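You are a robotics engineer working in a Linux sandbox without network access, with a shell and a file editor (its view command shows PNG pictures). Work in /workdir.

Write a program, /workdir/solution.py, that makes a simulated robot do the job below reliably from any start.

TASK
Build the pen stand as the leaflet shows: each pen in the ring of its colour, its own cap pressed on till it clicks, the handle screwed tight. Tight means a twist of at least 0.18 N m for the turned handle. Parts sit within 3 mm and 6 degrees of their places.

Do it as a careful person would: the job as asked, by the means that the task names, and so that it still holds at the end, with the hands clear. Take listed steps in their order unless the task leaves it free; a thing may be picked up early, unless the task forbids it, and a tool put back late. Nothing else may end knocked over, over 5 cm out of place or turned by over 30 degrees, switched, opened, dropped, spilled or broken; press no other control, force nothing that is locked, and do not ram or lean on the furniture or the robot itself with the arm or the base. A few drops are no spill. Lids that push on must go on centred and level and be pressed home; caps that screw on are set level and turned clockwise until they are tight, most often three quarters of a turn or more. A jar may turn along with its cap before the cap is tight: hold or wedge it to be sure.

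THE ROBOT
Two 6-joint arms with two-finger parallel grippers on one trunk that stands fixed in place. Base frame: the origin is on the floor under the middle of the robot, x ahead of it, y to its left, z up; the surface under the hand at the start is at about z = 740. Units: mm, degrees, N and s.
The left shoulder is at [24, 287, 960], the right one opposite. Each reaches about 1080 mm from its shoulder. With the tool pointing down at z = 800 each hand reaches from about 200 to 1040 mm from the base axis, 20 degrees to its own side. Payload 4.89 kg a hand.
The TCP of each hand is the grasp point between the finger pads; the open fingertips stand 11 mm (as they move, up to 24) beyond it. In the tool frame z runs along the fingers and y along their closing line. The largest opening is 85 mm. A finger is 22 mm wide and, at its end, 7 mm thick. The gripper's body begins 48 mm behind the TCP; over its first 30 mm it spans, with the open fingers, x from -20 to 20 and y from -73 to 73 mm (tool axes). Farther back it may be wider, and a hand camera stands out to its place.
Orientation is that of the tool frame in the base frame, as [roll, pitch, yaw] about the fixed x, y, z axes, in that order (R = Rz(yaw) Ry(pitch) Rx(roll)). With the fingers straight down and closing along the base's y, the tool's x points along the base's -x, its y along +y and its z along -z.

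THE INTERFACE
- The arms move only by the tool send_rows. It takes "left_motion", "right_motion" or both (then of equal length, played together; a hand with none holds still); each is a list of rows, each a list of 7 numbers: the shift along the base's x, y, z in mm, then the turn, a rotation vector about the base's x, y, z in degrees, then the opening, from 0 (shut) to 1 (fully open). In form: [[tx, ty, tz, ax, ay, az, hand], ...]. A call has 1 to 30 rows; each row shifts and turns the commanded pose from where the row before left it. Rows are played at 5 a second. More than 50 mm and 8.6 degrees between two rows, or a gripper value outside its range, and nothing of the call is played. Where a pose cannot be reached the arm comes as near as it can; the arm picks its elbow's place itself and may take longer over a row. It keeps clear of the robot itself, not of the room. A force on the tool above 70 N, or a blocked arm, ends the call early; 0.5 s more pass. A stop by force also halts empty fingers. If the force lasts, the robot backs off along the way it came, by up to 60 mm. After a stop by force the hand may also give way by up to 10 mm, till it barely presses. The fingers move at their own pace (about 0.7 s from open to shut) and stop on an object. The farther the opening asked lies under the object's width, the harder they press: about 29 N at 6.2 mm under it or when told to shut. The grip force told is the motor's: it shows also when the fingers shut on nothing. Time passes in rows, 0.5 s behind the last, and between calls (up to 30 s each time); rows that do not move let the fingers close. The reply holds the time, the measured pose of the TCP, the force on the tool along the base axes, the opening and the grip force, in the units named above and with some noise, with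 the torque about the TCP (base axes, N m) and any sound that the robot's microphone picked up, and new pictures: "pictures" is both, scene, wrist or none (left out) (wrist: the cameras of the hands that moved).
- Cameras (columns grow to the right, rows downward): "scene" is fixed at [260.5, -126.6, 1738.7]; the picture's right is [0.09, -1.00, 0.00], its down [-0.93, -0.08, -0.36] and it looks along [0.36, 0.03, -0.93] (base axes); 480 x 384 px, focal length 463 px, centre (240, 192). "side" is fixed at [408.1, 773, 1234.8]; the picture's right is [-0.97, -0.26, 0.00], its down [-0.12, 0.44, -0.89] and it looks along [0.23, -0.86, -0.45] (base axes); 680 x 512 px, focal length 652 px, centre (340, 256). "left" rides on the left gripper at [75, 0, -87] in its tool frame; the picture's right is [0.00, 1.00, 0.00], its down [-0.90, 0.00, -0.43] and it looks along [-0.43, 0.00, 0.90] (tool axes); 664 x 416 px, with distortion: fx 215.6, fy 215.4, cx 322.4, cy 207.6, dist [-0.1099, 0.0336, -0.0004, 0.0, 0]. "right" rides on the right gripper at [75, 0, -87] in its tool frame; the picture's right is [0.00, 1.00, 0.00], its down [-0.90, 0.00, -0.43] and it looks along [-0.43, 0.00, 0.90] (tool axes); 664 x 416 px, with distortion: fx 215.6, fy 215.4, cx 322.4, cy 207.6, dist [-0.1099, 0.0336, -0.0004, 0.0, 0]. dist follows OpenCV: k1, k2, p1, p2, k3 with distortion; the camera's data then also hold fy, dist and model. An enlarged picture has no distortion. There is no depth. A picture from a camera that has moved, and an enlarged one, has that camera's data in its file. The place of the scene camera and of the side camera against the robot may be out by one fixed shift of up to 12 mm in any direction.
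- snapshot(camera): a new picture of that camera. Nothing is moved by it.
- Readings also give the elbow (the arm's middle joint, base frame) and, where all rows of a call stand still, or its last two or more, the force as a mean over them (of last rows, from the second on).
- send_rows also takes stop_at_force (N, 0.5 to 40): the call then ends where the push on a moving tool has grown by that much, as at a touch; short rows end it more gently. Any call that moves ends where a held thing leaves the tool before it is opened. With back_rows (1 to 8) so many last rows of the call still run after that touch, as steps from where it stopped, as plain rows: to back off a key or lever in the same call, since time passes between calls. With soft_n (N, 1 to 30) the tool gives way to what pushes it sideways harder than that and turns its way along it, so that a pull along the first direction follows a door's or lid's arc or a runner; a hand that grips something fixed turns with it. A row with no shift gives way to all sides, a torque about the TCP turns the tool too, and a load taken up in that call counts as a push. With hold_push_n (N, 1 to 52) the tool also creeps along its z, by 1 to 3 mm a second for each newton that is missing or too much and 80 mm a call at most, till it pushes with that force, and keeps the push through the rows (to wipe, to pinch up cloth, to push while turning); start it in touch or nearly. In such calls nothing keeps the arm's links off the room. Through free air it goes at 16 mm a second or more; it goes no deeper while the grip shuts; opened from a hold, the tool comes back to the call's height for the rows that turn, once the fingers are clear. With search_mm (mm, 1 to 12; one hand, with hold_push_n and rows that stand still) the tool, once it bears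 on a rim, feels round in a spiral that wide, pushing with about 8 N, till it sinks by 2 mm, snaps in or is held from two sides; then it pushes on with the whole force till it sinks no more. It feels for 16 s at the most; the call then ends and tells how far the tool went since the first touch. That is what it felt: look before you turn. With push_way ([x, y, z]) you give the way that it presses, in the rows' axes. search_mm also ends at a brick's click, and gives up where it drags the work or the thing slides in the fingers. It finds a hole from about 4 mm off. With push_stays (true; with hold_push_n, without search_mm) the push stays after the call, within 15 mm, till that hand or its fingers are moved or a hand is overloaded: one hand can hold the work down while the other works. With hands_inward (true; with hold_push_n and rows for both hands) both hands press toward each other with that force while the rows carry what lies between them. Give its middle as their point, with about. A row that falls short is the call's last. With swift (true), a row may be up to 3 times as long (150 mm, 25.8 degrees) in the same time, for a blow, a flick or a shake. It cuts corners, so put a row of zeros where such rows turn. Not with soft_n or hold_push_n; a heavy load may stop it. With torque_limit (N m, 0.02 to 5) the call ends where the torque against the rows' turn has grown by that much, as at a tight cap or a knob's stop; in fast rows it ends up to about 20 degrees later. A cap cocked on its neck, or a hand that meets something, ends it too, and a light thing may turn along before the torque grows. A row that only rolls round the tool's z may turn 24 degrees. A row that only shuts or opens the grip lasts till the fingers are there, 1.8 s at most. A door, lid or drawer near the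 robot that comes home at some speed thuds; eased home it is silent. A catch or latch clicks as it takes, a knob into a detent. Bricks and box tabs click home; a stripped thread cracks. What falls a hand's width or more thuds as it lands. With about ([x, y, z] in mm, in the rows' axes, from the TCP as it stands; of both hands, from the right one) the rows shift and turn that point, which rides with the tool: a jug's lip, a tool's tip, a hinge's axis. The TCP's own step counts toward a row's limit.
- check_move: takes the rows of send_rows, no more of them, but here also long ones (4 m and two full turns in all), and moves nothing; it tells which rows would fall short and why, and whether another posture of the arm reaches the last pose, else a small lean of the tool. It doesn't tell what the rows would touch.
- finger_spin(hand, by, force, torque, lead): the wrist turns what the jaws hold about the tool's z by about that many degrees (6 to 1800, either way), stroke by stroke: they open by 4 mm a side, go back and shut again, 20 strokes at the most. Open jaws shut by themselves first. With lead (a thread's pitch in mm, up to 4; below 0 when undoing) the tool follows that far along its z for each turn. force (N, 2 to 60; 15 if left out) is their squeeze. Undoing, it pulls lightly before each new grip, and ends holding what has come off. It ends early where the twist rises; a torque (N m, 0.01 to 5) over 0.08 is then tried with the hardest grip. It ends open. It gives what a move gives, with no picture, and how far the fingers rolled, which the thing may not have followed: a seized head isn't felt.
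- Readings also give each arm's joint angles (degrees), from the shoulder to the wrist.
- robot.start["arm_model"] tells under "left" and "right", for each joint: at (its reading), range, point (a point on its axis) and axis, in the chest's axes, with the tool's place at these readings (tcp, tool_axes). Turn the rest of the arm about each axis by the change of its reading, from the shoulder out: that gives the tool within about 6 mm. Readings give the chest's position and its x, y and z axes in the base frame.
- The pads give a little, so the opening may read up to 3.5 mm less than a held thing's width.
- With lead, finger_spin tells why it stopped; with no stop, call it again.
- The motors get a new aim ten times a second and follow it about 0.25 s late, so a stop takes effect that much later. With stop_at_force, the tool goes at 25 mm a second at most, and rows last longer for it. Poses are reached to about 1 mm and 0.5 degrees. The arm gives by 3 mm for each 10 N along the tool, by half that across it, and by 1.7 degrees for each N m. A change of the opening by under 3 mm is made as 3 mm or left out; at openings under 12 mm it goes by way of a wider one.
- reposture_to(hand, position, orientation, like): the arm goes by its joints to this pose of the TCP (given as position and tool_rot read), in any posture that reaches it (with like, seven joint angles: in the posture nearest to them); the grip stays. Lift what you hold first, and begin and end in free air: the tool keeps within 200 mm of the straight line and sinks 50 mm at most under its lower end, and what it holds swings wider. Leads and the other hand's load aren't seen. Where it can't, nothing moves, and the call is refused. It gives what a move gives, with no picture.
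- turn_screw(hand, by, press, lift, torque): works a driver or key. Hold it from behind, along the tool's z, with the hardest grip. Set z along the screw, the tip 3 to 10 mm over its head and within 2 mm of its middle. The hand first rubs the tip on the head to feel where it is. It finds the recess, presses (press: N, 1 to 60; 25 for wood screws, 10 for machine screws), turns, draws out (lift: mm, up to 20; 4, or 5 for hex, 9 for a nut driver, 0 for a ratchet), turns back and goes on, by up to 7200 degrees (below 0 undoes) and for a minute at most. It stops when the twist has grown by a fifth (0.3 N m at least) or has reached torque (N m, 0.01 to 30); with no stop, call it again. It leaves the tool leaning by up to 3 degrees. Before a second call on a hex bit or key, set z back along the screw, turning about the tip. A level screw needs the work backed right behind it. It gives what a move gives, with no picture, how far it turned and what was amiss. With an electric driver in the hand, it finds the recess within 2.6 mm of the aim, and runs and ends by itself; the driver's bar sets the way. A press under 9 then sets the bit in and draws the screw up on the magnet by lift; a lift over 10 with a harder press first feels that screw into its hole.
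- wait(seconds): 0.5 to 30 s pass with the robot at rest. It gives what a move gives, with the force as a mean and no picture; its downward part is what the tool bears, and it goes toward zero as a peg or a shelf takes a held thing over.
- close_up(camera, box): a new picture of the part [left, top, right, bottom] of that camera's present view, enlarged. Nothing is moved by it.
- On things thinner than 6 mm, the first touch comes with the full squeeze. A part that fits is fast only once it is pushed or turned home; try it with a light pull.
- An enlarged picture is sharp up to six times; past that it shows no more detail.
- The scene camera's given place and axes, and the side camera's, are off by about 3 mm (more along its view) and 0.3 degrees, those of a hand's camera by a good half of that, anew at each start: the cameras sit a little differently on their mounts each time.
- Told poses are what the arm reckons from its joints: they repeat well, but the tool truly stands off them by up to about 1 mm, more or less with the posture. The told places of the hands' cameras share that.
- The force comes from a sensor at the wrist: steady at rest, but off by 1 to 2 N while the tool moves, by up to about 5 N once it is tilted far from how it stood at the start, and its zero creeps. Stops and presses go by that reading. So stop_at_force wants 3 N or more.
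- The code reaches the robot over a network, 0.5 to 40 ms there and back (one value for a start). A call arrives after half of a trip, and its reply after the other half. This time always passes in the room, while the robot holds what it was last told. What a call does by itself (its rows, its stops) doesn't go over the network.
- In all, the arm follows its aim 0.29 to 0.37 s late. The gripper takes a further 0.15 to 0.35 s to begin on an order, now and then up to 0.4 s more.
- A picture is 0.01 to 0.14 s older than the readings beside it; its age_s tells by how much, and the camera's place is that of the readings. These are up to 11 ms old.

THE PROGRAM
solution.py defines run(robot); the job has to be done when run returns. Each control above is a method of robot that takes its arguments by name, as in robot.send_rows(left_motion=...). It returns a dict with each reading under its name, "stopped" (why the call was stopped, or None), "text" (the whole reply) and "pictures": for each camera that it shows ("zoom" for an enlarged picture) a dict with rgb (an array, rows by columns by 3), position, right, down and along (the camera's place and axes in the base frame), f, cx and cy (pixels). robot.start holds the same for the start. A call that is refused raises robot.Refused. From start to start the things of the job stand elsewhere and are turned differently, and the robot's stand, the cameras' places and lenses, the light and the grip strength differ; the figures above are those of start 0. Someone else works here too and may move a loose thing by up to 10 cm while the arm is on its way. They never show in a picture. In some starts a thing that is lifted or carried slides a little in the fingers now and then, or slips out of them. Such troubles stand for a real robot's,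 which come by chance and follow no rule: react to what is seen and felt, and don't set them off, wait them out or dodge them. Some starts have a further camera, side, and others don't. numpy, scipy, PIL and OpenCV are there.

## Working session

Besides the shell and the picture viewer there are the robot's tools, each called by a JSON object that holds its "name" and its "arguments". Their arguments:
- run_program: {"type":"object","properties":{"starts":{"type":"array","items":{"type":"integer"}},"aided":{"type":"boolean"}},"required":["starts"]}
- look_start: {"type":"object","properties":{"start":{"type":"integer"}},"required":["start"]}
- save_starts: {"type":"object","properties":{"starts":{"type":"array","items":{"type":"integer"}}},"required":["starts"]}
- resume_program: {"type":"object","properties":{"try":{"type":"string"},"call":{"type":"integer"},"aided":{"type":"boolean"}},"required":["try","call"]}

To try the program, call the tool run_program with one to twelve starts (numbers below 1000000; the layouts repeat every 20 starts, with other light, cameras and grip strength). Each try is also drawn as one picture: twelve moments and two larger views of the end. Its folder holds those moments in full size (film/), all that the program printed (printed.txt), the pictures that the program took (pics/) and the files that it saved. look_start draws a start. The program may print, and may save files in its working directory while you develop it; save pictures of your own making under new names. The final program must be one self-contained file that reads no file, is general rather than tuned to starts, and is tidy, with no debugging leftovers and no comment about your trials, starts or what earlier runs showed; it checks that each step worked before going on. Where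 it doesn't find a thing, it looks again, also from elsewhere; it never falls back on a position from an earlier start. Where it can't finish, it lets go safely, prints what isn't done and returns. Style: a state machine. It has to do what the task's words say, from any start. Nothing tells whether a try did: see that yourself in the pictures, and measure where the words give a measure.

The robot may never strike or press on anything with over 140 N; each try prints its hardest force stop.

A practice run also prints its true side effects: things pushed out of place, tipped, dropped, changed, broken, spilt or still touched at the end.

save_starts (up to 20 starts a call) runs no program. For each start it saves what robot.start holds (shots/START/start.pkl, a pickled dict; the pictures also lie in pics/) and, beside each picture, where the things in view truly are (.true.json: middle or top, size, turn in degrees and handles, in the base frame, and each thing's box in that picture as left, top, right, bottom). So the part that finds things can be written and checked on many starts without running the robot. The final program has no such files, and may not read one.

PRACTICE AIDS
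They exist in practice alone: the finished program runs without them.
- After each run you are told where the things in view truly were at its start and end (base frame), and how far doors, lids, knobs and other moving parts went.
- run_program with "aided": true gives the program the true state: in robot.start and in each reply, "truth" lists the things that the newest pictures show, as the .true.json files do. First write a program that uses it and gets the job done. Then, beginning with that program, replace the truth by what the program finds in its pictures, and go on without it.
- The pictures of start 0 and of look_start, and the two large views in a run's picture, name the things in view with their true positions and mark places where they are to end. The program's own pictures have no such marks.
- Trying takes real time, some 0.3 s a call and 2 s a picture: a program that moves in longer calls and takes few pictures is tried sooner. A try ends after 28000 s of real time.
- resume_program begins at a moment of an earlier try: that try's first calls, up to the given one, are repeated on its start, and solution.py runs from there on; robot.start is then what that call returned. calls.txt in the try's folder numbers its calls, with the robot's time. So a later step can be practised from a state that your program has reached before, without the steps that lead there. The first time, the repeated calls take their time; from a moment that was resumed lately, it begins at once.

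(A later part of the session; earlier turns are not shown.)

```bash
cd /workdir && cat src/10_head.py src/20_camera.py src/25_colour.py src/28_hand.py src/30_arm.py
```

```text
"""Builds the pen stand: sleeve, clear disc, seven pens, their caps and the handle.

The job is a state machine (class Job). Everything is found with the cameras: the
rings of the base calibrate both hand cameras, and the parts are fitted as solids of
revolution to their outlines. Parts that lie are passed from one hand to the other,
which leaves them along the fingers, ready to be set down from above.
Units are mm, degrees, N and N m.
"""
import collections
import contextlib
import copy
import functools
import itertools

import cv2
import numpy as np
from scipy.optimize import least_squares, linear_sum_assignment

X, Y, UP = np.eye(3)

# The kit. Levels count from the top face of the base.
BASE_RADIUS = 73.0
RING_CIRCLE = 50.0
RING_RADIUS = 17.0
RING_STEP = 360.0 / 7
ROD_TOP = 72.0
DISC_TOP = 44.0
NIB_TOP = 109.0
TRAY_LEVEL = -25.0
TABLE_LEVEL = -36.0
TABLE_HEIGHT = 740.0
TABLE_HALF = (402.0, 670.0)
WORK_HALF = (345.0, 600.0)  # how far from the base parts are looked for

# The tray that the kit comes on, about its own middle: pegs (x, y, radius, height),
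# racks (x, y, half depth, half width, height) and the sockets in them.
TRAY_HALF = (125.0, 340.0)
TRAY_PEGS = ([(-15, y, 5.7, 10) for y in (-130, -185, -240, -295)]
             + [(-85, y, 5.7, 10) for y in (-185, -240, -295)]
             + [(-85, -125, 2.7, 13), (70, -200, 2.7, 13)])
TRAY_RACKS = [(-85, 206, 17.5, 112, 23), (67.5, 135, 46, 17.5, 23)]
TRAY_SOCKETS = [(-85, 112 + 47 * n) for n in range(5)] + [(40, 135), (95, 135)]
LEAFLET_WIDTH = 420.0
LEAFLET_HEIGHT = 275.0
LEAFLET_LEAN = 26.0

FULL_WIDTH = 85.0
EMPTY = 5.0        # fingers that are nearer together hold nothing
SLIDE = 30.0       # how far a part may slide along the fingers and still be held
WRIST_ROOM = 80.0  # how far the middles of the wrist's joints keep from a wall


class Trouble(Exception):
    """A step did not work out; it may be tried again."""


# ------------------------------------------------------------------ geometry

def unit(v):
    v = np.asarray(v, float)
    return v / np.maximum(np.linalg.norm(v, axis=-1, keepdims=True), 1e-12)


def length(v):
    return float(np.linalg.norm(v))


def turn(vector):
    """The rotation matrix of a rotation vector in degrees."""
    return cv2.Rodrigues(np.radians(np.asarray(vector, float)))[0]


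def turn_of(matrix):
    """The rotation vector of a matrix, in degrees."""
    return np.degrees(cv2.Rodrigues(np.ascontiguousarray(matrix, float))[0].ravel())


def angle(a, b):
    return float(np.degrees(np.arctan2(length(np.cross(a, b)), np.dot(a, b))))


def align(a, b):
    """The rotation vector that takes direction a to direction b the shortest way."""
    return unit(np.cross(a, b)) * angle(a, b)


def wrap(value, period=360.0):
    return (value + period / 2) % period - period / 2


def heading(degrees):
    """Level unit vectors with these bearings."""
    a = np.radians(degrees)
    return np.stack([np.cos(a), np.sin(a), 0 * a], -1)


def bearing(v):
    return float(np.degrees(np.arctan2(v[1], v[0])))


def frame(z, x):
    """Axes with the given z, and with x as near to the given one as can be."""
    z = unit(z)
    x = unit(np.asarray(x, float) - z * np.dot(x, z))
    return np.column_stack([x, np.cross(z, x), z])


def across(axis):
    """Two unit vectors square to an axis."""
    axes = frame(axis, UP if abs(axis[2]) < 0.8 else X)
    return axes[:, 0], axes[:, 1]


def downward(yaw=0.0):
    """Fingers straight down; at yaw 0 the camera is on the robot's side."""
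    return turn(UP * yaw) @ np.diag([-1.0, 1.0, -1.0])


def lean_and_yaw(axes):
    lean = align(-UP, axes[:, 2])
    return lean, bearing(-turn(-lean) @ axes[:, 0])


# ------------------------------------------------------------------ cameras

class View:
    """A picture with the camera that took it."""

    def __init__(self, picture, eye):
        self.eye = eye
        self.rgb = np.asarray(picture["rgb"], np.uint8)
        self.size = np.array(self.rgb.shape[1::-1])
        self.focal = np.array([picture["f"], picture.get("fy", picture["f"])], float)
        self.centre = np.array([picture["cx"], picture["cy"]], float) - 0.5
        self.dist = np.array(picture.get("dist", np.zeros(5)), float)
        self.told_place = np.array(picture["position"], float)
        self.told_axes = frame(picture["along"], picture["right"])
        self.smooth = cv2.GaussianBlur(np.float32(self.rgb), (0, 0), 0.7)
        self.tones = None
        self.masks = {}
        self.doubt = 0.4  # by how many mm all of the picture may be off
        self.open = np.ones(self.rgb.shape[:2], np.uint8)
        self.correct()

    def correct(self):
        """Applies what is known about the errors of the camera's mount and of its arm."""
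        self.place = self.told_place + self.told_axes @ self.eye.mount[:3] + self.eye.offset
        self.axes = self.told_axes @ turn(self.eye.mount[3:])

    def project(self, points):
        q = (np.asarray(points, float) - self.place) @ self.axes
        n = q[..., :2] / np.maximum(q[..., 2:], 1.0)
        if self.dist.any():
            k1, k2, p1, p2, k3 = self.dist
            x, y = n[..., 0], n[..., 1]
            r2 = np.minimum(x * x + y * y, 9.0)
            gain = 1 + r2 * (k1 + r2 * (k2 + r2 * k3))
            n = np.stack([x * gain + 2 * p1 * x * y + p2 * (r2 + 2 * x * x),
                          y * gain + p1 * (r2 + 2 * y * y) + 2 * p2 * x * y], -1)
        return np.clip(n * self.focal + self.centre, -9000, 9000)

    def rays(self, pixels):
        matrix = np.array([[self.focal[0], 0, self.centre[0]],
                           [0, self.focal[1], self.centre[1]], [0, 0, 1]])
        pixels = np.asarray(pixels, float).reshape(-1, 1, 2)
        n = cv2.undistortPointsIter(pixels, matrix, self.dist, None, None, (3, 30, 1e-9))
        return unit(np.column_stack([n[:, 0], np.ones(len(n))]) @ self.axes.T)

    def on_level(self, pixels, z):
        rays = self.rays(pixels)
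        return self.place + rays * ((z - self.place[2]) / np.minimum(rays[:, 2:], -0.05))

    def scale(self, points):
        """About how many pixels a millimetre spans at these points."""
        points = np.asarray(points, float)
        side = unit(np.cross(points - self.place, self.axes[:, 1]))
        rise = unit(np.cross(points - self.place, side))
        here = self.project(points)
        return np.sqrt(np.linalg.norm(self.project(points + side) - here, axis=-1)
                       * np.linalg.norm(self.project(points + rise) - here, axis=-1)) + 1e-6

    def mask(self, colour):
        """How surely each pixel has the colour."""
        if self.tones is None:
            self.tones = balanced_tones(self.smooth, self.eye.gains)
        if colour not in self.masks:
            self.masks[colour] = likeness(self.tones, colour)
        return self.masks[colour]

    def hull(self, points):
        """The outline of a convex thing in the picture; empty if it is behind the camera."""
        points = points[(points - self.place) @ self.axes[:, 2] > 15]
        if len(points) < 3:
            return np.zeros((0, 2), np.float32)
        return cv2.convexHull(np.float32(self.project(points)))[:, 0]

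    def fill(self, image, points, value):
        """Paints the outline of a convex thing into an image of this view."""
        hull = self.hull(points)
        if len(hull):
            cv2.fillConvexPoly(image, np.int32(np.rint(hull)), value)

    def leave_out_hand(self, place, axes, width):
        for piece in hand_pieces(int(round(width)))[:5]:
            self.fill(self.open, place + piece @ axes.T, 0)
        self.open[:2] = self.open[-2:] = self.open[:, :2] = self.open[:, -2:] = 0

    def without(self, outlines):
        """The open part of the picture, but for some convex things."""
        image = self.open.copy()
        for points in outlines:
            self.fill(image, points, 0)
        return image

    def shows(self, pixels):
        """Which pixels are in the picture and not behind the camera's own hand."""
        inside = np.all((pixels >= 0) & (pixels <= self.size - 1), axis=-1)
        return inside & (sample(self.open, pixels) > 0)


def sample(image, pixels):
    """The image's values at pixels, an array of any shape that ends in (column, row)."""
    shape = pixels.shape[:-1]
    flat = pixels.reshape(-1, 2).astype(np.float32)
    count = len(flat)
    flat = np.pad(flat, ((0, -count % 512 if count else 512), (0, 0))).reshape(-1, 512, 2)
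    values = cv2.remap(image, flat, None, cv2.INTER_LINEAR, borderMode=cv2.BORDER_REPLICATE)
    return values.reshape((-1,) + image.shape[2:])[:count].reshape(shape + image.shape[2:])


class Eye:
    """A camera, with the corrections and the colours that were learnt for it."""

    def __init__(self):
        self.mount = np.zeros(6)
        self.offset = np.zeros(3)
        self.gains = np.ones(3)


# ------------------------------------------------------------------ colours

# The rings in white light; a camera's white balance is learnt from them.
RING_RGB = {"red": (165, 59, 56), "orange": (187, 90, 43), "yellow": (197, 154, 40),
            "green": (75, 133, 62), "blue": (66, 85, 149), "purple": (104, 66, 122),
            "pink": (195, 113, 128)}
COLOURS = list(RING_RGB)

# Ranges of hue, saturation and brightness, as balanced_tones measures them.
TONES = {"red": ((18, 37), (0.30, 2), (8, 999)),
         "orange": ((38, 59), (0.33, 2), (18, 999)),
         "yellow": ((63, 92), (0.26, 2), (18, 999)),
         "green": ((120, 178), (0.12, 2), (8, 999)),
         "blue": ((234, 278), (0.14, 2), (8, 999)),
         "purple": ((292, 348), (0.11, 2), (8, 999)),
         "pink": ((-12, 27), (0.11, 0.31), (30, 999)),
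         "brown": ((22, 53.5), (0.09, 0.38), (10, 142)),
         "wood": ((45, 75), (0.08, 0.3), (50, 999))}


def tint_of(rgb):
    rgb = np.asarray(rgb, np.float32) + 2
    return rgb / rgb.sum(-1, keepdims=True)


def balanced_tones(rgb, gains):
    """Hue, saturation and brightness after white balance."""
    rgb = np.asarray(rgb, np.float32) / np.float32(gains)
    red, green, blue = np.moveaxis(tint_of(rgb), -1, 0)
    u, w = red - green, (red + green) / 2 - blue
    return np.degrees(np.arctan2(w, u)), np.hypot(u, w), rgb.mean(-1)


def likeness(tones, colour):
    """From 0 to 1: how surely these tones have the colour."""
    hue, saturation, brightness = tones
    hues, saturations, brightnesses = TONES[colour]
    if colour == "brown":
        # The darker it is, the less red a brown need be to stand out from the pale woods.
        hue = hue + np.maximum(brightness - 80, -36) / 12
    margins = [(hues[1] - hues[0]) / 2 - np.abs(wrap(hue - np.float32(np.mean(hues)))),
               np.minimum(saturation - saturations[0], saturations[1] - saturation) * 80,
               np.minimum(brightness - brightnesses[0], brightnesses[1] - brightness) / 5]
    return np.clip(np.min(margins, axis=0) / 5 + 0.5, 0, 1).astype(np.float32)


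def name_rings(rgb):
    """The colour of each ring, and the camera's gains, from the rings' values in a picture."""
    known = np.log(list(RING_RGB.values()))
    gains = np.exp(np.mean(np.log(rgb + 1.0) - known, axis=0))
    misfit = np.linalg.norm(tint_of(rgb / gains)[:, None] - tint_of(np.exp(known)), axis=-1)
    return [COLOURS[i] for i in linear_sum_assignment(misfit)[1]], gains


# ------------------------------------------------------------------ the gripper

def tip_reach(width):
    """How far the fingertips stand beyond the TCP at an opening."""
    return float(np.sqrt(57.5 ** 2 - (width / 2 - 5.7) ** 2) - 33)


def block(*ranges, step):
    lines = [np.linspace(low, high, int(np.ceil((high - low) / step)) + 1) for low, high in ranges]
    return np.array(list(itertools.product(*lines)), float)


@functools.lru_cache(maxsize=None)
def hand_pieces(width):
    """Points in the tool's axes: both fingers, both linkages and the palm, then all the rest."""
    tip, inner = tip_reach(width), width / 2
    pad = block((-11, 11), (inner, inner + 7.5), (tip - 36, tip), step=3.8)
    holder = block((-7.5, 7.5), (inner + 11, inner + 14.3), (tip - 36, tip - 6.5), step=3.8)
    finger = np.vstack([pad, holder])
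    link = []
    for z in np.arange(tip - 36, -92, -6):
        outer = np.interp(-z, [36 - tip, 48 - tip, 66, 88], [inner + 14.3, inner + 32, 70, 73])
        half = 14.5 if z > tip - 41 else 19.5
        link.append(block((-half, half), (min(inner, 70 + z), outer), (z, z), step=7))
    link = np.vstack(link)
    palm = block((-20, 20), (-30, 30), (-90, -50), step=14)
    rims = [radius * heading(np.arange(0, 360, 12)) + UP * z for radius, z in
            ((25, -92), (38, -96), (38, -120), (45, -150), (60, -180), (60, -230), (60, -280))]
    camera = block((-54, 100), (-16, 16), (-122, -88), step=11)
    mirror = [1, -1, 1]
    return finger, finger * mirror, link, link * mirror, palm, np.vstack([*rims, camera])


def hand_points(width):
    return np.vstack(hand_pieces(int(round(width))))


def fingertips(width):
    tip = block((-11, 11), (width / 2, width / 2 + 7.5), (tip_reach(width),) * 2, step=1)
    return np.vstack([tip, tip * [1, -1, 1]])


# ------------------------------------------------------------------ the robot

class Arm:
    """One arm: its readings, its kinematics and the rows that take it to a pose."""

    JOINTS = (0, 1, 3, 4, 5, 6)

    def __init__(self, name, readings):
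        self.name = name
        self.side = 1.0 if name == "left" else -1.0
        self.readings = readings
        self.eye = Eye()
        self.lens = None  # the camera's last whole picture
        self.seat = None  # the camera's told pose in the tool's axes
        self.model = {k: np.array(v, float) for k, v in readings["arm_model"][name].items()}
        self.opening = float(np.clip(self.width / FULL_WIDTH, 0, 1))
        self.load = None  # the part that it holds, in the tool's axes
        self.walls = []   # for each, a point on it and the direction into it

    def read(self, what):
        return np.array(self.readings[f"{self.name}_{what}"], float)

    @property
    def place(self):
        return self.read("position") + self.eye.offset

    @property
    def axes(self):
        roll, pitch, yaw = self.read("tool_rot")
        return turn(UP * yaw) @ turn(Y * pitch) @ turn(X * roll)

    @property
    def width(self):
        return float(self.read("grip_width"))

    @property
    def pose(self):
        return self.place, self.axes

    def take(self, part, between_pads=False):
        """Notes that the hand holds a part which is at this pose, or was as the pads shut on it."""
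        self.load = part.moved(-self.place @ self.axes, self.axes.T)
        self.load.held = True
        if between_pads:
            self.load.centre[1] = 0
            endways = abs(self.load.axis[1]) > 0.5
            self.load.axis = unit(self.load.axis * ([0, 1, 0] if endways else [1, 0, 1]))

    def held(self):
        return self.load.moved(*self.pose)

    def swung(self, degrees):
        """The load as it would be after swinging about the line between the pads."""
        pads = self.place + self.axes[:, 2] * (tip_reach(self.width) - 8)
        rotation = turn(self.axes[:, 1] * degrees)
        return self.held().moved(pads - rotation @ pads, rotation)

    def body(self):
        """Points of the hand and of where its load may be, in the tool's axes."""
        if self.load is not None:
            skin = self.load.skin(23)
            slid = skin + UP * SLIDE * max(self.load.axis[2], 0)
            return np.vstack([hand_points(self.width), skin, slid])
        return np.vstack([hand_points(self.width), hand_points(self.opening * FULL_WIDTH)])

    def view(self, picture):
        view = View(picture, self.eye)
        view.leave_out_hand(*self.pose, self.width)
        return view

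    def forward(self, joints):
        """The tool's pose at these joint angles, its derivatives, and the wrist's joints."""
        model, axes, shift, lines = self.model, np.eye(3), np.zeros(3), []
        for j in self.JOINTS:
            axis, point = axes @ model["axis"][j], axes @ model["point"][j] + shift
            step = turn(axis * (joints[j] - model["at"][j]))
            axes, shift = step @ axes, step @ (shift - point) + point
            lines.append((axis, point))
        tcp = axes @ model["tcp"] + shift
        axis, point = np.array(lines).transpose(1, 0, 2)
        slopes = np.vstack([np.cross(axis, tcp - point).T, axis.T])
        chest = self.readings["chest position"]
        return tcp + chest, axes @ model["tool_axes"].T, slopes, point[3:] + chest

    def room(self, wrist):
        """How far the wrist's joints are from the nearest wall."""
        return min((np.min((point - wrist) @ way) for point, way in self.walls), default=np.inf)

    def follow(self, joints, poses):
        """The joint angles after passing through the poses, or None if one is out of reach."""
        joints, active = joints.copy(), list(self.JOINTS)
        low, high = (self.model["range"][active] + [3, -3]).T
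        low[2] += 6
        least = min(WRIST_ROOM, self.room(self.forward(joints)[3]) - 2)
        for place, axes in poses:
            for _ in range(8):
                now, now_axes, slopes, wrist = self.forward(joints)
                error = np.append(place - now, np.radians(turn_of(axes @ now_axes.T)))
                if length(error[:3]) < 1 and length(error[3:]) < 0.01:
                    break
                step = np.degrees(np.linalg.lstsq(slopes, error, rcond=None)[0])
                joints[active] += step * min(1.0, 20 / (np.abs(step).max() + 1e-9))
            else:
                return None
            if np.any((joints[active] < low) | (joints[active] > high)) or self.room(wrist) < least:
                return None
        return joints

    def way(self, start, goal, joints, step):
        """Poses on a straight line, turning the way round that the wrist allows."""
        (lean, yaw), (goal_lean, goal_yaw) = lean_and_yaw(start[1]), lean_and_yaw(goal[1])
        short = wrap(goal_yaw - yaw)
        for spin in (short, short - np.copysign(360, short)):
            count = int(np.ceil(max(1, length(goal[0] - start[0]) / step,
                                    (length(goal_lean - lean) + abs(spin)) / 8)))
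            poses = [(start[0] + (goal[0] - start[0]) * t,
                      turn(lean + (goal_lean - lean) * t) @ downward(yaw + spin * t))
                     for t in np.arange(1, count + 1) / count]
            reached = self.follow(joints, poses)
            if reached is not None:
                return poses, reached
        raise Trouble(f"the {self.name} arm cannot reach {np.rint(goal[0])}")

    def reaches(self, *stops):
        try:
            self.rows(stops)
        except Trouble:
            return False
        return True

    def rows(self, stops, step=45.0):
        """Rows that lead through the poses, with a pause at each corner."""
        pose, joints, rows = self.pose, self.read("joint angles"), []
        for stop in stops:
            poses, joints = self.way(pose, stop, joints, step)
            rows += self.still(2 if rows else 0)
            for following in poses:
                rows.append(self.row(following[0] - pose[0], turn_of(following[1] @ pose[1].T)))
                pose = following
        return rows

    def row(self, shift=(0, 0, 0), spin=(0, 0, 0)):
        return [*map(float, shift), *map(float, spin), self.opening]

    def still(self, count):
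        return [self.row()] * count


class Rig:
    """The robot's controls, with the newest readings."""

    def __init__(self, robot):
        self.robot = robot
        self.readings = dict(robot.start)
        self.clicked = False  # set when a click is heard
        self.arms = [Arm(name, self.readings) for name in ("left", "right")]

    def other(self, arm):
        return self.arms[1 - self.arms.index(arm)]

    def call(self, control, **arguments):
        try:
            reply = getattr(self.robot, control)(**arguments)
        except self.robot.Refused as refusal:
            raise Trouble(f"{control} was refused: {refusal}") from refusal
        self.readings.update({k: v for k, v in reply.items() if k != "pictures"})
        self.clicked |= "heard: snap" in reply["text"]
        return reply

    def play(self, arm, rows, **options):
        """Plays rows until they end or are stopped. Gives the last reply."""
        for first in range(0, len(rows), 30):
            motion = {f"{arm.name}_motion": rows[first:first + 30]}
            reply = self.call("send_rows", **motion, **options)
            if reply["stopped"]:
                break
        return reply

    def move(self, arm, *stops, step=45.0, **options):
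        """Moves through free air, and makes up for what the hand falls short."""
        place, axes = stops[-1]
        for tolerance in (3.0, 8.0):
            reply = self.play(arm, arm.rows(stops, step) + arm.still(1), **options)
            if reply["stopped"]:
                raise Trouble(f"the {arm.name} arm was stopped: {reply['stopped']}")
            if max(length(arm.place - place), 2 * length(turn_of(arm.axes @ axes.T))) < tolerance:
                return
            stops = stops[-1:]
        raise Trouble(f"the {arm.name} hand did not get to {np.rint(place)}")

    def feel(self, arm, pose, force=5.0, step=2.5):
        """Moves slowly to a pose. Tells whether a touch ended the move."""
        return bool(self.play(arm, arm.rows([pose], step), stop_at_force=force)["stopped"])

    def grip(self, arm, width):
        """Drives the fingers to a width and gives the width that they came to."""
        arm.opening = float(np.clip(width / FULL_WIDTH, 0, 1))
        self.play(arm, arm.still(2))
        return arm.width

    def picture(self, arm):
        """The whole view of a hand's camera."""
        arm.lens = self.call("snapshot", camera=arm.name)["pictures"][arm.name]
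        place, axes = arm.read("position"), arm.axes
        told = frame(arm.lens["along"], arm.lens["right"])
        arm.seat = (arm.lens["position"] - place) @ axes, axes.T @ told
        return arm.view(arm.lens)

    def close_up(self, arm, points):
        """An enlarged picture from a hand's camera that holds these points."""
        if arm.lens is None:
            self.picture(arm)
        right, _, along = (arm.axes @ arm.seat[1]).T
        place = arm.read("position") + arm.axes @ arm.seat[0]
        lens = View(dict(arm.lens, position=place, right=right, along=along), arm.eye)
        pixels = np.clip(lens.project(points), 0, lens.size)
        low, high = pixels.min(0), pixels.max(0)
        share = np.max((high - low) / lens.size)
        if share > 0.75:
            return self.picture(arm)
        half = lens.size * max(share, 1 / 5) / 2
        middle = np.clip((low + high) / 2, half, lens.size - half)
        box = [int(round(v)) for v in (*(middle - half), *(middle + half))]
        return arm.view(self.call("close_up", camera=arm.name, box=box)["pictures"]["zoom"])
```

```bash
cd /workdir && cat src/70_job.py
```

```text
# ------------------------------------------------------------------ the job

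class Job:
    """The state machine. Each state is a method that gives the next one, or None at the end."""

    TRIES_A_PART = 10
    TRIES_IN_ALL = 30
    SHIFTS_A_PART = 3

    def __init__(self, robot):
        self.rig = Rig(robot)
        self.scene = None
        self.planner = None
        self.part = None        # the part that is being dealt with
        self.arm = None         # the arm that deals with it
        self.grasp = None
        self.push = None
        self.shifting = False   # whether the part is only being moved out of the way
        self.crowded = True     # whether parts may still have to be moved out of the way
        self.doubted = False    # whether the part has been found off its place and looked at again
        self.troubles = collections.Counter()
        self.shifts = collections.Counter()

    def run(self):
        state = self.find_base
        while state is not None:
            try:
                state = state()
            except Trouble as trouble:
                print(f"{state.__name__}: {trouble}")
                self.troubles[self.part] += 1
                worn_out = (self.troubles[self.part] >= self.TRIES_A_PART
                            or self.troubles.total() >= self.TRIES_IN_ALL)
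                state = self.give_up if worn_out else self.recover

    # Moves and looks that the states share.

    def travel(self, arm, pose, detour=True):
        """Goes to a pose by a safe way, if need be by way of the parking place."""
        turns = self.planner.route(arm, pose)
        if turns and length((turns[-1][0] - pose[0])[:2]) < 1:
            self.rig.move(arm, *turns)
            self.rig.move(arm, pose, step=5, stop_at_force=10)
        elif turns is not None:
            self.rig.move(arm, *turns, pose)
        elif detour:
            self.travel(arm, self.planner.park_pose(arm), False)
            self.travel(arm, pose, False)
        else:
            raise Trouble(f"the {arm.name} arm has no way to {np.rint(pose[0])}")

    def draw_back(self, arm, distance):
        """Draws the hand back along its fingers, or else upwards, or else towards the robot."""
        poses = [backed(arm.pose, distance), raised(arm.pose, distance)]
        poses += [(place - X * distance / 2, axes) for place, axes in poses]
        pose = next(filter(arm.reaches, poses), None)
        if pose is not None:
            self.rig.move(arm, pose, step=15)

    def parked(self, arm):
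        place, axes = self.planner.park_pose(arm)
        return length(arm.place - place) < 8 and length(turn_of(arm.axes @ axes.T)) < 4

    def park(self, arm):
        if not self.parked(arm):
            self.travel(arm, self.planner.park_pose(arm))

    def use(self, arm):
        """Makes way for an arm."""
        self.arm = arm
        self.park(self.rig.other(arm))

    def look_with_both(self, points):
        """Close views from both hands; neither shows the other's fingers."""
        views = []
        for arm in (self.arm, self.rig.other(self.arm)):
            other = self.rig.other(arm)
            views.append(self.rig.close_up(arm, points))
            views[-1].leave_out_hand(*other.pose, other.width)
        return views

    def look_at_stand(self, *parts):
        """Views of the stand and of parts over it. The base is measured anew in them."""
        scene = self.scene
        for _ in range(3):
            views = self.look_with_both(np.vstack([scene.base.corners(),
                                                   *(part.bounds(14) for part in parts),
                                                   *(part.bounds(4) for part in scene.done)]))
            if scene.track_base(views, list(parts)) or scene.stand_shows(views):
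                return views
            scene.seek_base([self.rig.picture(arm) for arm in self.rig.arms])
        raise Trouble("the stand is not seen in its place")

    def looks(self, part, border):
        """Gathers close views of a part from other sides. Yields all so far, from two on."""
        self.arm.opening, views = 1.0, []
        for pose in self.planner.look_poses(self.arm, part):
            if len(views) < 4 and self.planner.route(self.arm, pose) is not None:
                self.travel(self.arm, pose)
                views.append(self.rig.close_up(self.arm, part.bounds(border)))
                if len(views) > 1:
                    yield views

    def measure_load(self, views):
        """Corrects what is known of how the part sits in the fingers, where it may have moved."""
        arm, known = self.arm, self.arm.held()

        def fit(guess):
            return guess.fitted(views, (5, 0.5, 5), (1.2, 8), arm.axes, self.scene.done)

        fits = {swing: fit(arm.swung(swing)) for swing in range(-30, 31, 10)}
        best = fits[max(fits, key=lambda swing: fits[swing].merit() - abs(swing))]
        for _ in range(2):
            guess = best.under_paint(views)
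            if length(guess.centre - known.centre) > 3 or angle(guess.axis, known.axis) > 4:
                found = fit(guess)
                best = found if found.quality() > min(best.quality(), 0.5) else best
        if best.quality() > 0.35:
            arm.take(best)

    def check_grip(self, arm, width):
        if abs(arm.width - width + 0.5) > 3.5:
            raise Trouble(f"the fingers span {arm.width:.1f} mm, not the {self.part}")

    def check_load(self, arm):
        if arm.width < EMPTY:
            raise Trouble(f"the {self.part} has slipped out of the fingers")

    def unload(self, arm):
        """Notes that the part no longer rides with the hand."""
        if arm.load is not None:
            self.part.take_pose(arm.held())
            self.part.held, arm.load = False, None

    def let_go(self, arm, slack=6.0):
        """Opens the fingers and draws them back from what they held."""
        self.unload(arm)
        self.rig.grip(arm, arm.width + 2 * slack)
        self.draw_back(arm, 38)

    # The states.

    def find_base(self):
        """Seeks the coloured rings, if need be from other places."""
        for place in (None, (520, 230), (700, 230), (600, 420)):
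            for arm in self.rig.arms if place else ():
                self.rig.move(arm, (np.array([place[0], place[1] * arm.side, 1080.0]), downward()))
            overview = self.rig.call("snapshot", camera="scene")["pictures"]["scene"]
            views = [*map(self.rig.picture, self.rig.arms), View(overview, Eye())]
            score, base = max((spot_base(view, TABLE_HEIGHT - TABLE_LEVEL) for view in views),
                              key=lambda found: found[0])
            if score > RINGS_SCORE:
                self.scene = Scene(base)
                self.planner = Planner(self.rig, self.scene)
                return self.calibrate
        raise Trouble("the base is nowhere to be seen")

    def calibrate(self):
        """Each hand looks at the rings from several sides, which corrects its camera."""
        rough, bases = self.scene.base, []
        for arm in self.rig.arms:
            self.use(arm)
            arm.eye, views = Eye(), []
            for yaw, lean, distance in ((-80, (0, 0), 160), (0, (0, 25), 180), (80, (0, 0), 250),
                                        (80, (0, 0), 160), (0, (-25, 0), 180), (0, (25, 0), 180)):
                axes = turn([-arm.side * lean[0], -lean[1], 0]) @ downward(yaw * arm.side)
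                pose = backed((rough.centre, axes), distance)
                if arm.reaches(pose):
                    self.travel(arm, pose)
                    views.append(self.rig.close_up(arm, rough.corners()))
            if len(views) < 3:
                raise Trouble(f"the {arm.name} hand cannot get over the base")
            _, base = spot_base(views[0], rough.centre[2])
            base.phase = rough.phase + wrap(base.phase - rough.phase, RING_STEP)
            base = base.fitted(views, calibrate=True)
            if base is None:
                raise Trouble("the rings of the base cannot be made out")
            colours = np.median([base.ring_colours(view) for view in views], axis=0)
            self.scene.ring_names, arm.eye.gains = name_rings(colours)
            bases.append(base)
        self.scene.base = Base(np.mean([b.centre for b in bases], axis=0), bases[0].phase)
        for arm, base in zip(self.rig.arms, bases):
            arm.eye.offset = self.scene.base.centre - base.centre
        return self.survey

    def sweep(self, spots):
        """Whole pictures from both hands, from spots (x, y, yaw) given about the base."""
        views = []
        for arm in (self.arm, self.rig.other(self.arm)):
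            self.use(arm)
            arm.opening = 1.0
            for x, y, yaw in spots:
                place = self.scene.base.centre + [x, y * arm.side, 170]
                pose = self.planner.cleared(arm, (place, downward(yaw * arm.side)))
                if self.planner.route(arm, pose) is not None:
                    self.travel(arm, pose)
                    views.append(self.rig.picture(arm))
            self.park(arm)
            views.append(self.rig.picture(arm))
        return views

    def survey(self):
        """Finds the tray, the leaflet and every part that is not yet in its place."""
        scene, views = self.scene, []
        self.park(self.arm)
        self.look_at_stand()
        for spots in (((-150, 190, -90), (90, 190, -90), (60, 140, 0), (60, 320, 0)),
                      ((-110, 400, 0), (-120, 60, 0), (90, 40, 0), (90, 400, -90))):
            views += self.sweep(spots)
            missed = scene.update(views)
            for arm in self.rig.arms:
                arm.walls = scene.walls()
            if not missed:
                break
        for part in scene.loose():
            if part in scene.seated and scene.sits_at_home(part):
                scene.build_in(part)
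        self.crowded = True
        return self.choose

    def choose(self):
        """Takes the next part in the leaflet's order, unless one has to be shifted first."""
        scene, planner = self.scene, self.planner
        due = scene.due()
        if not due:
            return self.final_check
        due.sort(key=lambda p: (self.worry(p), p is not self.part))
        self.part, self.shifting, self.doubted = due[0], False, False
        due = [p for p in due if p.centre is not None]
        if not due:
            raise Trouble(f"the {self.part} is nowhere to be seen")
        if self.crowded and due[0].shape not in (CAP, HANDLE):
            hemmed = [p for p in planner.hemmed_in() if self.shifts[p] < self.SHIFTS_A_PART]
            self.crowded = bool(hemmed)
            if self.choose_to_shift(hemmed, 1.5 * EASY):
                return self.inspect
        costs = {}
        for part in due:
            costs[part] = planner.grasp_cost(part, scene.others()) + self.worry(part)
            if costs[part] < EASY:
                break
        self.part = min(costs, key=costs.get)
        if costs[self.part] >= EASY + self.worry(self.part):
            near = [p for p in scene.others(*scene.done)
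                    if self.shifts[p] < self.SHIFTS_A_PART and not p.standing()
                    and any(p is q or length(p.centre - q.centre) < 90 for q in due)]
            self.choose_to_shift(near, costs[self.part] - 2)
        return self.inspect

    def worry(self, part):
        """What counts against a part that has given trouble more than once."""
        return 2 * max(self.troubles[part] - 1, 0)

    def choose_to_shift(self, parts, limit):
        costs = {part: self.planner.shift_cost(part) for part in parts}
        if costs and min(costs.values()) < limit:
            self.part, self.shifting = min(costs, key=costs.get), True
        return self.shifting

    def inspect(self):
        """Looks closely at the part and its neighbours."""
        scene, part = self.scene, self.part
        left, right = self.rig.arms
        self.use(left if part.centre[1] > scene.base.centre[1] else right)
        seen, expected = False, part.centre
        for views in self.looks(part, {DISC: 62, PEN: 40}.get(part.shape, 30)):
            seen = scene.study(part, views)
            if seen and part.orient(views):
                break
        if not seen:
            part.misses.append(part.centre)
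            raise Trouble(f"the {part} is not where it was seen")
        if length(part.centre - expected) > 30 and not self.doubted:
            self.doubted = True
            return self.inspect
        return self.plan

    def plan(self):
        """Takes the easiest of a grip to fit the part, a grip to shift it, and a push."""
        part, planner, others = self.part, self.planner, self.scene.others(self.part)
        least, state = np.inf, None
        for shifting in (self.shifting, True)[self.shifting:]:
            grasp = planner.best_grasp(part, others, shifting, self.arm) if least >= HARD else None
            if grasp and grasp.cost < least - 2:
                self.grasp, self.shifting, least, state = grasp, shifting, grasp.cost, self.pick
        if least >= HARD and self.shifts[part] < 2 * self.SHIFTS_A_PART:
            self.push = planner.best_push(part, self.arm)
            if self.push and self.push.cost < least:
                state = self.nudge
        if state is None:
            part.bumps.clear()
            raise Trouble(f"the fingers have no room at the {part}")
        return state

    def nudge(self):
        """Pushes the part along with the shut fingers."""
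        arm, part, (place, axes) = self.arm, self.part, self.push.start
        arm.opening = 0.0
        self.shifts[part] += 1
        self.travel(arm, (place + UP * 30, axes))
        if self.rig.feel(arm, (place, axes)) and arm.place[2] > place[2] + 3:
            part.bumps.extend(arm.place + fingertips(0) @ arm.axes.T)
            raise Trouble(f"the fingers met something behind the {part}")
        self.rig.feel(arm, (arm.place + self.push.shift + UP, axes))
        way = unit(self.push.shift)
        part.centre, part.bumps = part.centre + way * max((arm.place - place) @ way - 4, 0), []
        self.rig.move(arm, (arm.place - way * 3, axes), (arm.place - way * 3 + UP * 35, axes))
        return self.choose

    def pick(self):
        """Has a last look, feels its way down, grips and lifts."""
        arm, part, grasp = self.arm, self.part, self.grasp
        arm.opening, self.rig.clicked = grasp.opening / FULL_WIDTH, False
        self.travel(arm, backed(grasp.pose, grasp.lead()))
        view = self.rig.close_up(arm, part.bounds(15))
        shift = self.scene.shift_of(grasp.part, view)
        if shift is None and not self.doubted:
            self.doubted = True
            return self.inspect
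        shift = np.zeros(3) if shift is None else shift
        place, axes = grasp.pose[0] + shift, grasp.pose[1]
        if self.rig.feel(arm, (place, axes)):
            if (place - arm.place) @ axes[:, 2] > 3.5:
                part.bumps.extend(arm.place + fingertips(arm.width) @ arm.axes.T)
                raise Trouble(f"the fingers met something on their way to the {part}")
            self.rig.move(arm, backed(arm.pose, 1.5))
        self.rig.grip(arm, 0)
        self.check_grip(arm, grasp.width)
        arm.take(grasp.part.moved(shift, np.eye(3)), between_pads=True)
        part.held, part.bumps = True, []
        if part.shape in (CAP, HANDLE) and self.scene.sits_at_home(part):
            return self.press if part.shape is CAP else self.screw
        way = -part.axis if part.standing() else UP
        self.rig.move(arm, (arm.place + way * 32, arm.axes), step=12)
        self.check_load(arm)
        return self.set_aside if self.shifting else self.onward()

    def onward(self):
        """The state that takes the load on towards its place."""
        return self.insert if self.arm.load.axis[2] > 0.85 else self.hand_over

    def set_aside(self):
        """Sets the part down on a free spot."""
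        arm = self.arm
        pose = self.planner.free_pose(arm, self.part)
        self.travel(arm, raised(pose, SLIDE + 16))
        self.rig.feel(arm, raised(pose, -5), 4)
        self.let_go(arm)
        self.shifts[self.part] += 1
        return self.choose

    def hand_over(self):
        """Passes a part that was lying to the other hand, which takes it by its top end."""
        giver, part = self.arm, self.part
        taker = self.rig.other(giver)
        self.travel(giver, self.planner.giving_pose(giver))
        taker.opening = (part.shape.width + 18) / FULL_WIDTH
        self.travel(taker, backed(self.planner.taking_pose(giver), 65))
        views = self.look_with_both(giver.held().bounds(16))
        self.measure_load(views)
        self.check_load(giver)
        if giver.held().seems_reversed(views):
            giver.load, self.shifting = giver.load.reversed(), part.shape is CAP
            raise Trouble(f"the {part} is the wrong way round")
        pose = self.planner.taking_pose(giver)
        self.rig.move(taker, backed(pose, part.shape.grip - part.shape.top + 8))
        if self.rig.feel(taker, pose, step=4):
            raise Trouble(f"the fingers met the {part} too early")
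        self.rig.grip(taker, 0)
        self.check_grip(taker, part.shape.width)
        taker.take(giver.held(), between_pads=True)
        giver.load, self.arm = None, taker
        self.rig.grip(giver, giver.width + 16)
        self.rig.move(giver, backed(giver.pose, 60), step=20)
        self.park(giver)
        self.check_load(taker)
        return self.insert

    def insert(self):
        """Holds the part over its place, measures both, and lowers it until it is seated."""
        arm, part, planner = self.arm, self.part, self.planner
        shape = part.shape
        tallest = max([ROD_TOP] + [p.shape.seat - p.shape.top for p in self.scene.done])
        hover = tallest + planner.MARGIN + 2 - (shape.seat - shape.foot)
        for _ in range(3):
            self.travel(arm, raised(planner.seat_pose(arm, part, 0), hover))
            before = arm.held()
            views = self.look_at_stand(before)
            self.check_load(arm)
            self.measure_load(views)
            if angle(before.axis, arm.held().axis) < 5:
                break
        seat = planner.seat_pose(arm, part, planner.seat_yaw(arm, part))
        self.rig.move(arm, raised(seat, hover))
        if self.rig.feel(arm, raised(seat, shape.entry + 7 - (shape.seat - shape.foot)), step=5):
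            raise Trouble(f"the {part} met something over its place")
        self.lower(seat, 8.0 if shape is HANDLE else 6.0)
        return {DISC: self.turn_disc, CAP: self.press, HANDLE: self.screw}.get(shape, self.release)

    def lower(self, seat, near):
        """Lowers the load to its seat. Where it is blocked, it is tried a little to each side."""
        arm, shape = self.arm, self.part.shape
        offsets = [np.zeros(3), *(1.7 * heading(np.arange(0, 360, 60))),
                   *(3.6 * heading(np.arange(0, 360, 40)))]
        tried, least, offset = 0, np.inf, offsets[0]
        while True:
            touched = self.rig.feel(arm, (seat[0] + offset - UP * 10, seat[1]), 6)
            self.check_load(arm)
            if not touched:
                raise Trouble(f"the {self.part} finds no seat")
            height = arm.place[2] - seat[0][2]
            if height < near:
                return
            tried = 0 if height < least - 5 and offset.any() else tried + 1
            least = min(least, height)
            guided = shape is PEN and height < DISC_TOP
            if tried >= (7 if guided else len(offsets)):
                if height < 9.5:
                    return
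                raise Trouble(f"the {self.part} is blocked {height:.0f} mm above its seat")
            offset = offsets[tried]
            self.rig.move(arm, raised(arm.pose, 3))
            self.rig.move(arm, (seat[0] + offset + UP * (height + 6), seat[1]))

    def turn_disc(self):
        """Turns the seated disc until its holes are over the rings."""
        arm = self.arm
        for _ in range(3):
            views = self.look_at_stand(arm.held())
            mark, clarity = self.scene.home(self.part).hole_mark(views)
            spin = wrap(self.scene.base.phase - bearing(mark), RING_STEP)
            if clarity < 3 or abs(spin) < 1:
                break
            pose = arm.place, turn(UP * spin) @ arm.axes
            self.rig.move(arm, raised(arm.pose, 3), raised(pose, 3))
            self.rig.feel(arm, raised(pose, -2), 6)
        return self.release

    def press(self):
        """Presses the cap until it clicks: in the fingers, and then if need be with their tips."""
        arm = self.arm
        for force in (17, 21):
            if not self.rig.clicked:
                self.rig.play(arm, arm.still(6), hold_push_n=force)
        if not self.rig.clicked:
            self.let_go(arm)
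            self.rig.grip(arm, 0)
            top = self.scene.home(self.part).station(CAP.top)
            self.rig.feel(arm, backed((top, arm.axes), tip_reach(0) - 3), 4)
            self.rig.play(arm, arm.still(8), hold_push_n=35)
        if not self.rig.clicked:
            print(f"the {self.part} was pressed with 35 N, but no click was heard")
        return self.release

    def screw(self):
        """Starts the thread under a light push, then turns the handle until it is tight."""
        arm = self.arm
        self.rig.play(arm, arm.still(4), hold_push_n=8)
        room = min(165 - arm.read("joint angles")[6], 150)
        self.rig.play(arm, [arm.row(spin=-10 * UP)] * max(int(room / 10), 1),
                      hold_push_n=8, torque_limit=0.15)
        self.unload(arm)
        for _ in range(5):
            reply = self.rig.call("finger_spin", hand=arm.name, by=1800, force=20,
                                  torque=0.24, lead=1)
            arm.opening = arm.width / FULL_WIDTH
            if "rose to the torque" in reply["text"]:
                return self.release
        raise Trouble("the handle does not get tight")

    def release(self):
        """Leaves the part in the stand."""
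        self.unload(self.arm)
        self.scene.build_in(self.part)
        self.let_go(self.arm, 5)
        return self.verify

    def verify(self):
        """Looks whether the part has stayed in its place."""
        self.rig.move(self.arm, raised(self.arm.pose, 50))
        if not self.seen_in_place(self.part, self.look_at_stand()):
            self.scene.done.remove(self.part)
            raise Trouble(f"the {self.part} is not seen in its place")
        print(f"the {self.part} is in its place")
        return self.choose

    def seen_in_place(self, part, views):
        """Whether these views, or else closer ones, show a part at its place."""
        return any(self.scene.in_place(part, some)
                   for some in itertools.chain([views], self.looks(part, 45)))

    def final_check(self):
        """Has a last look at the top parts, which hold all the others, and clears the hands."""
        self.use(self.arm)
        self.park(self.arm)
        views = self.look_at_stand()
        *_, caps, (handle,) = self.scene.steps
        if self.scene.in_place(handle, views):
            unseen = [cap for cap in caps if not self.seen_in_place(cap, views)]
        else:
            unseen = [handle]
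        self.park(self.arm)
        print(f"fitted, but not seen at the end: {', '.join(map(str, unseen))}" if unseen
              else "the pen stand is built")

    def free_hands(self):
        """Notes a load that was lost, and draws back and parks the empty hands."""
        for arm in self.rig.arms:
            if arm.load is not None and self.rig.grip(arm, 0) < EMPTY:
                self.unload(arm)
                self.part.centre = None
        for arm in self.rig.arms:
            if arm.load is None and not self.parked(arm):
                self.rig.grip(arm, max(arm.width + 6, arm.opening * FULL_WIDTH))
                self.draw_back(arm, 45)
                self.park(arm)

    def recover(self):
        """After a trouble, tries again with what is still held or has all looked for anew."""
        if self.scene is None or not self.scene.ring_names:
            return self.find_base
        self.free_hands()
        if self.arm.load is None:
            return self.survey
        self.draw_back(self.arm, 110)
        if self.shifting or self.troubles[self.part] % 3 == 0:
            return self.set_aside
        return self.onward()

    def give_up(self):
        """Sets down what is held, clears the hands and tells what is left."""
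        if self.scene is None:
            print("not done: all of the job")
            return
        with contextlib.suppress(Trouble):
            self.free_hands()
            if self.arm.load is not None:
                self.set_aside()
        with contextlib.suppress(Trouble):
            if self.arm.load is not None:
                self.rig.feel(self.arm, raised(self.arm.pose, TABLE_HEIGHT - self.arm.place[2]))
                self.let_go(self.arm)
            self.park(self.arm)
        print("not done:", ", ".join(map(str, self.scene.loose())) or "the last check")


def run(robot):
    Job(robot).run()
```

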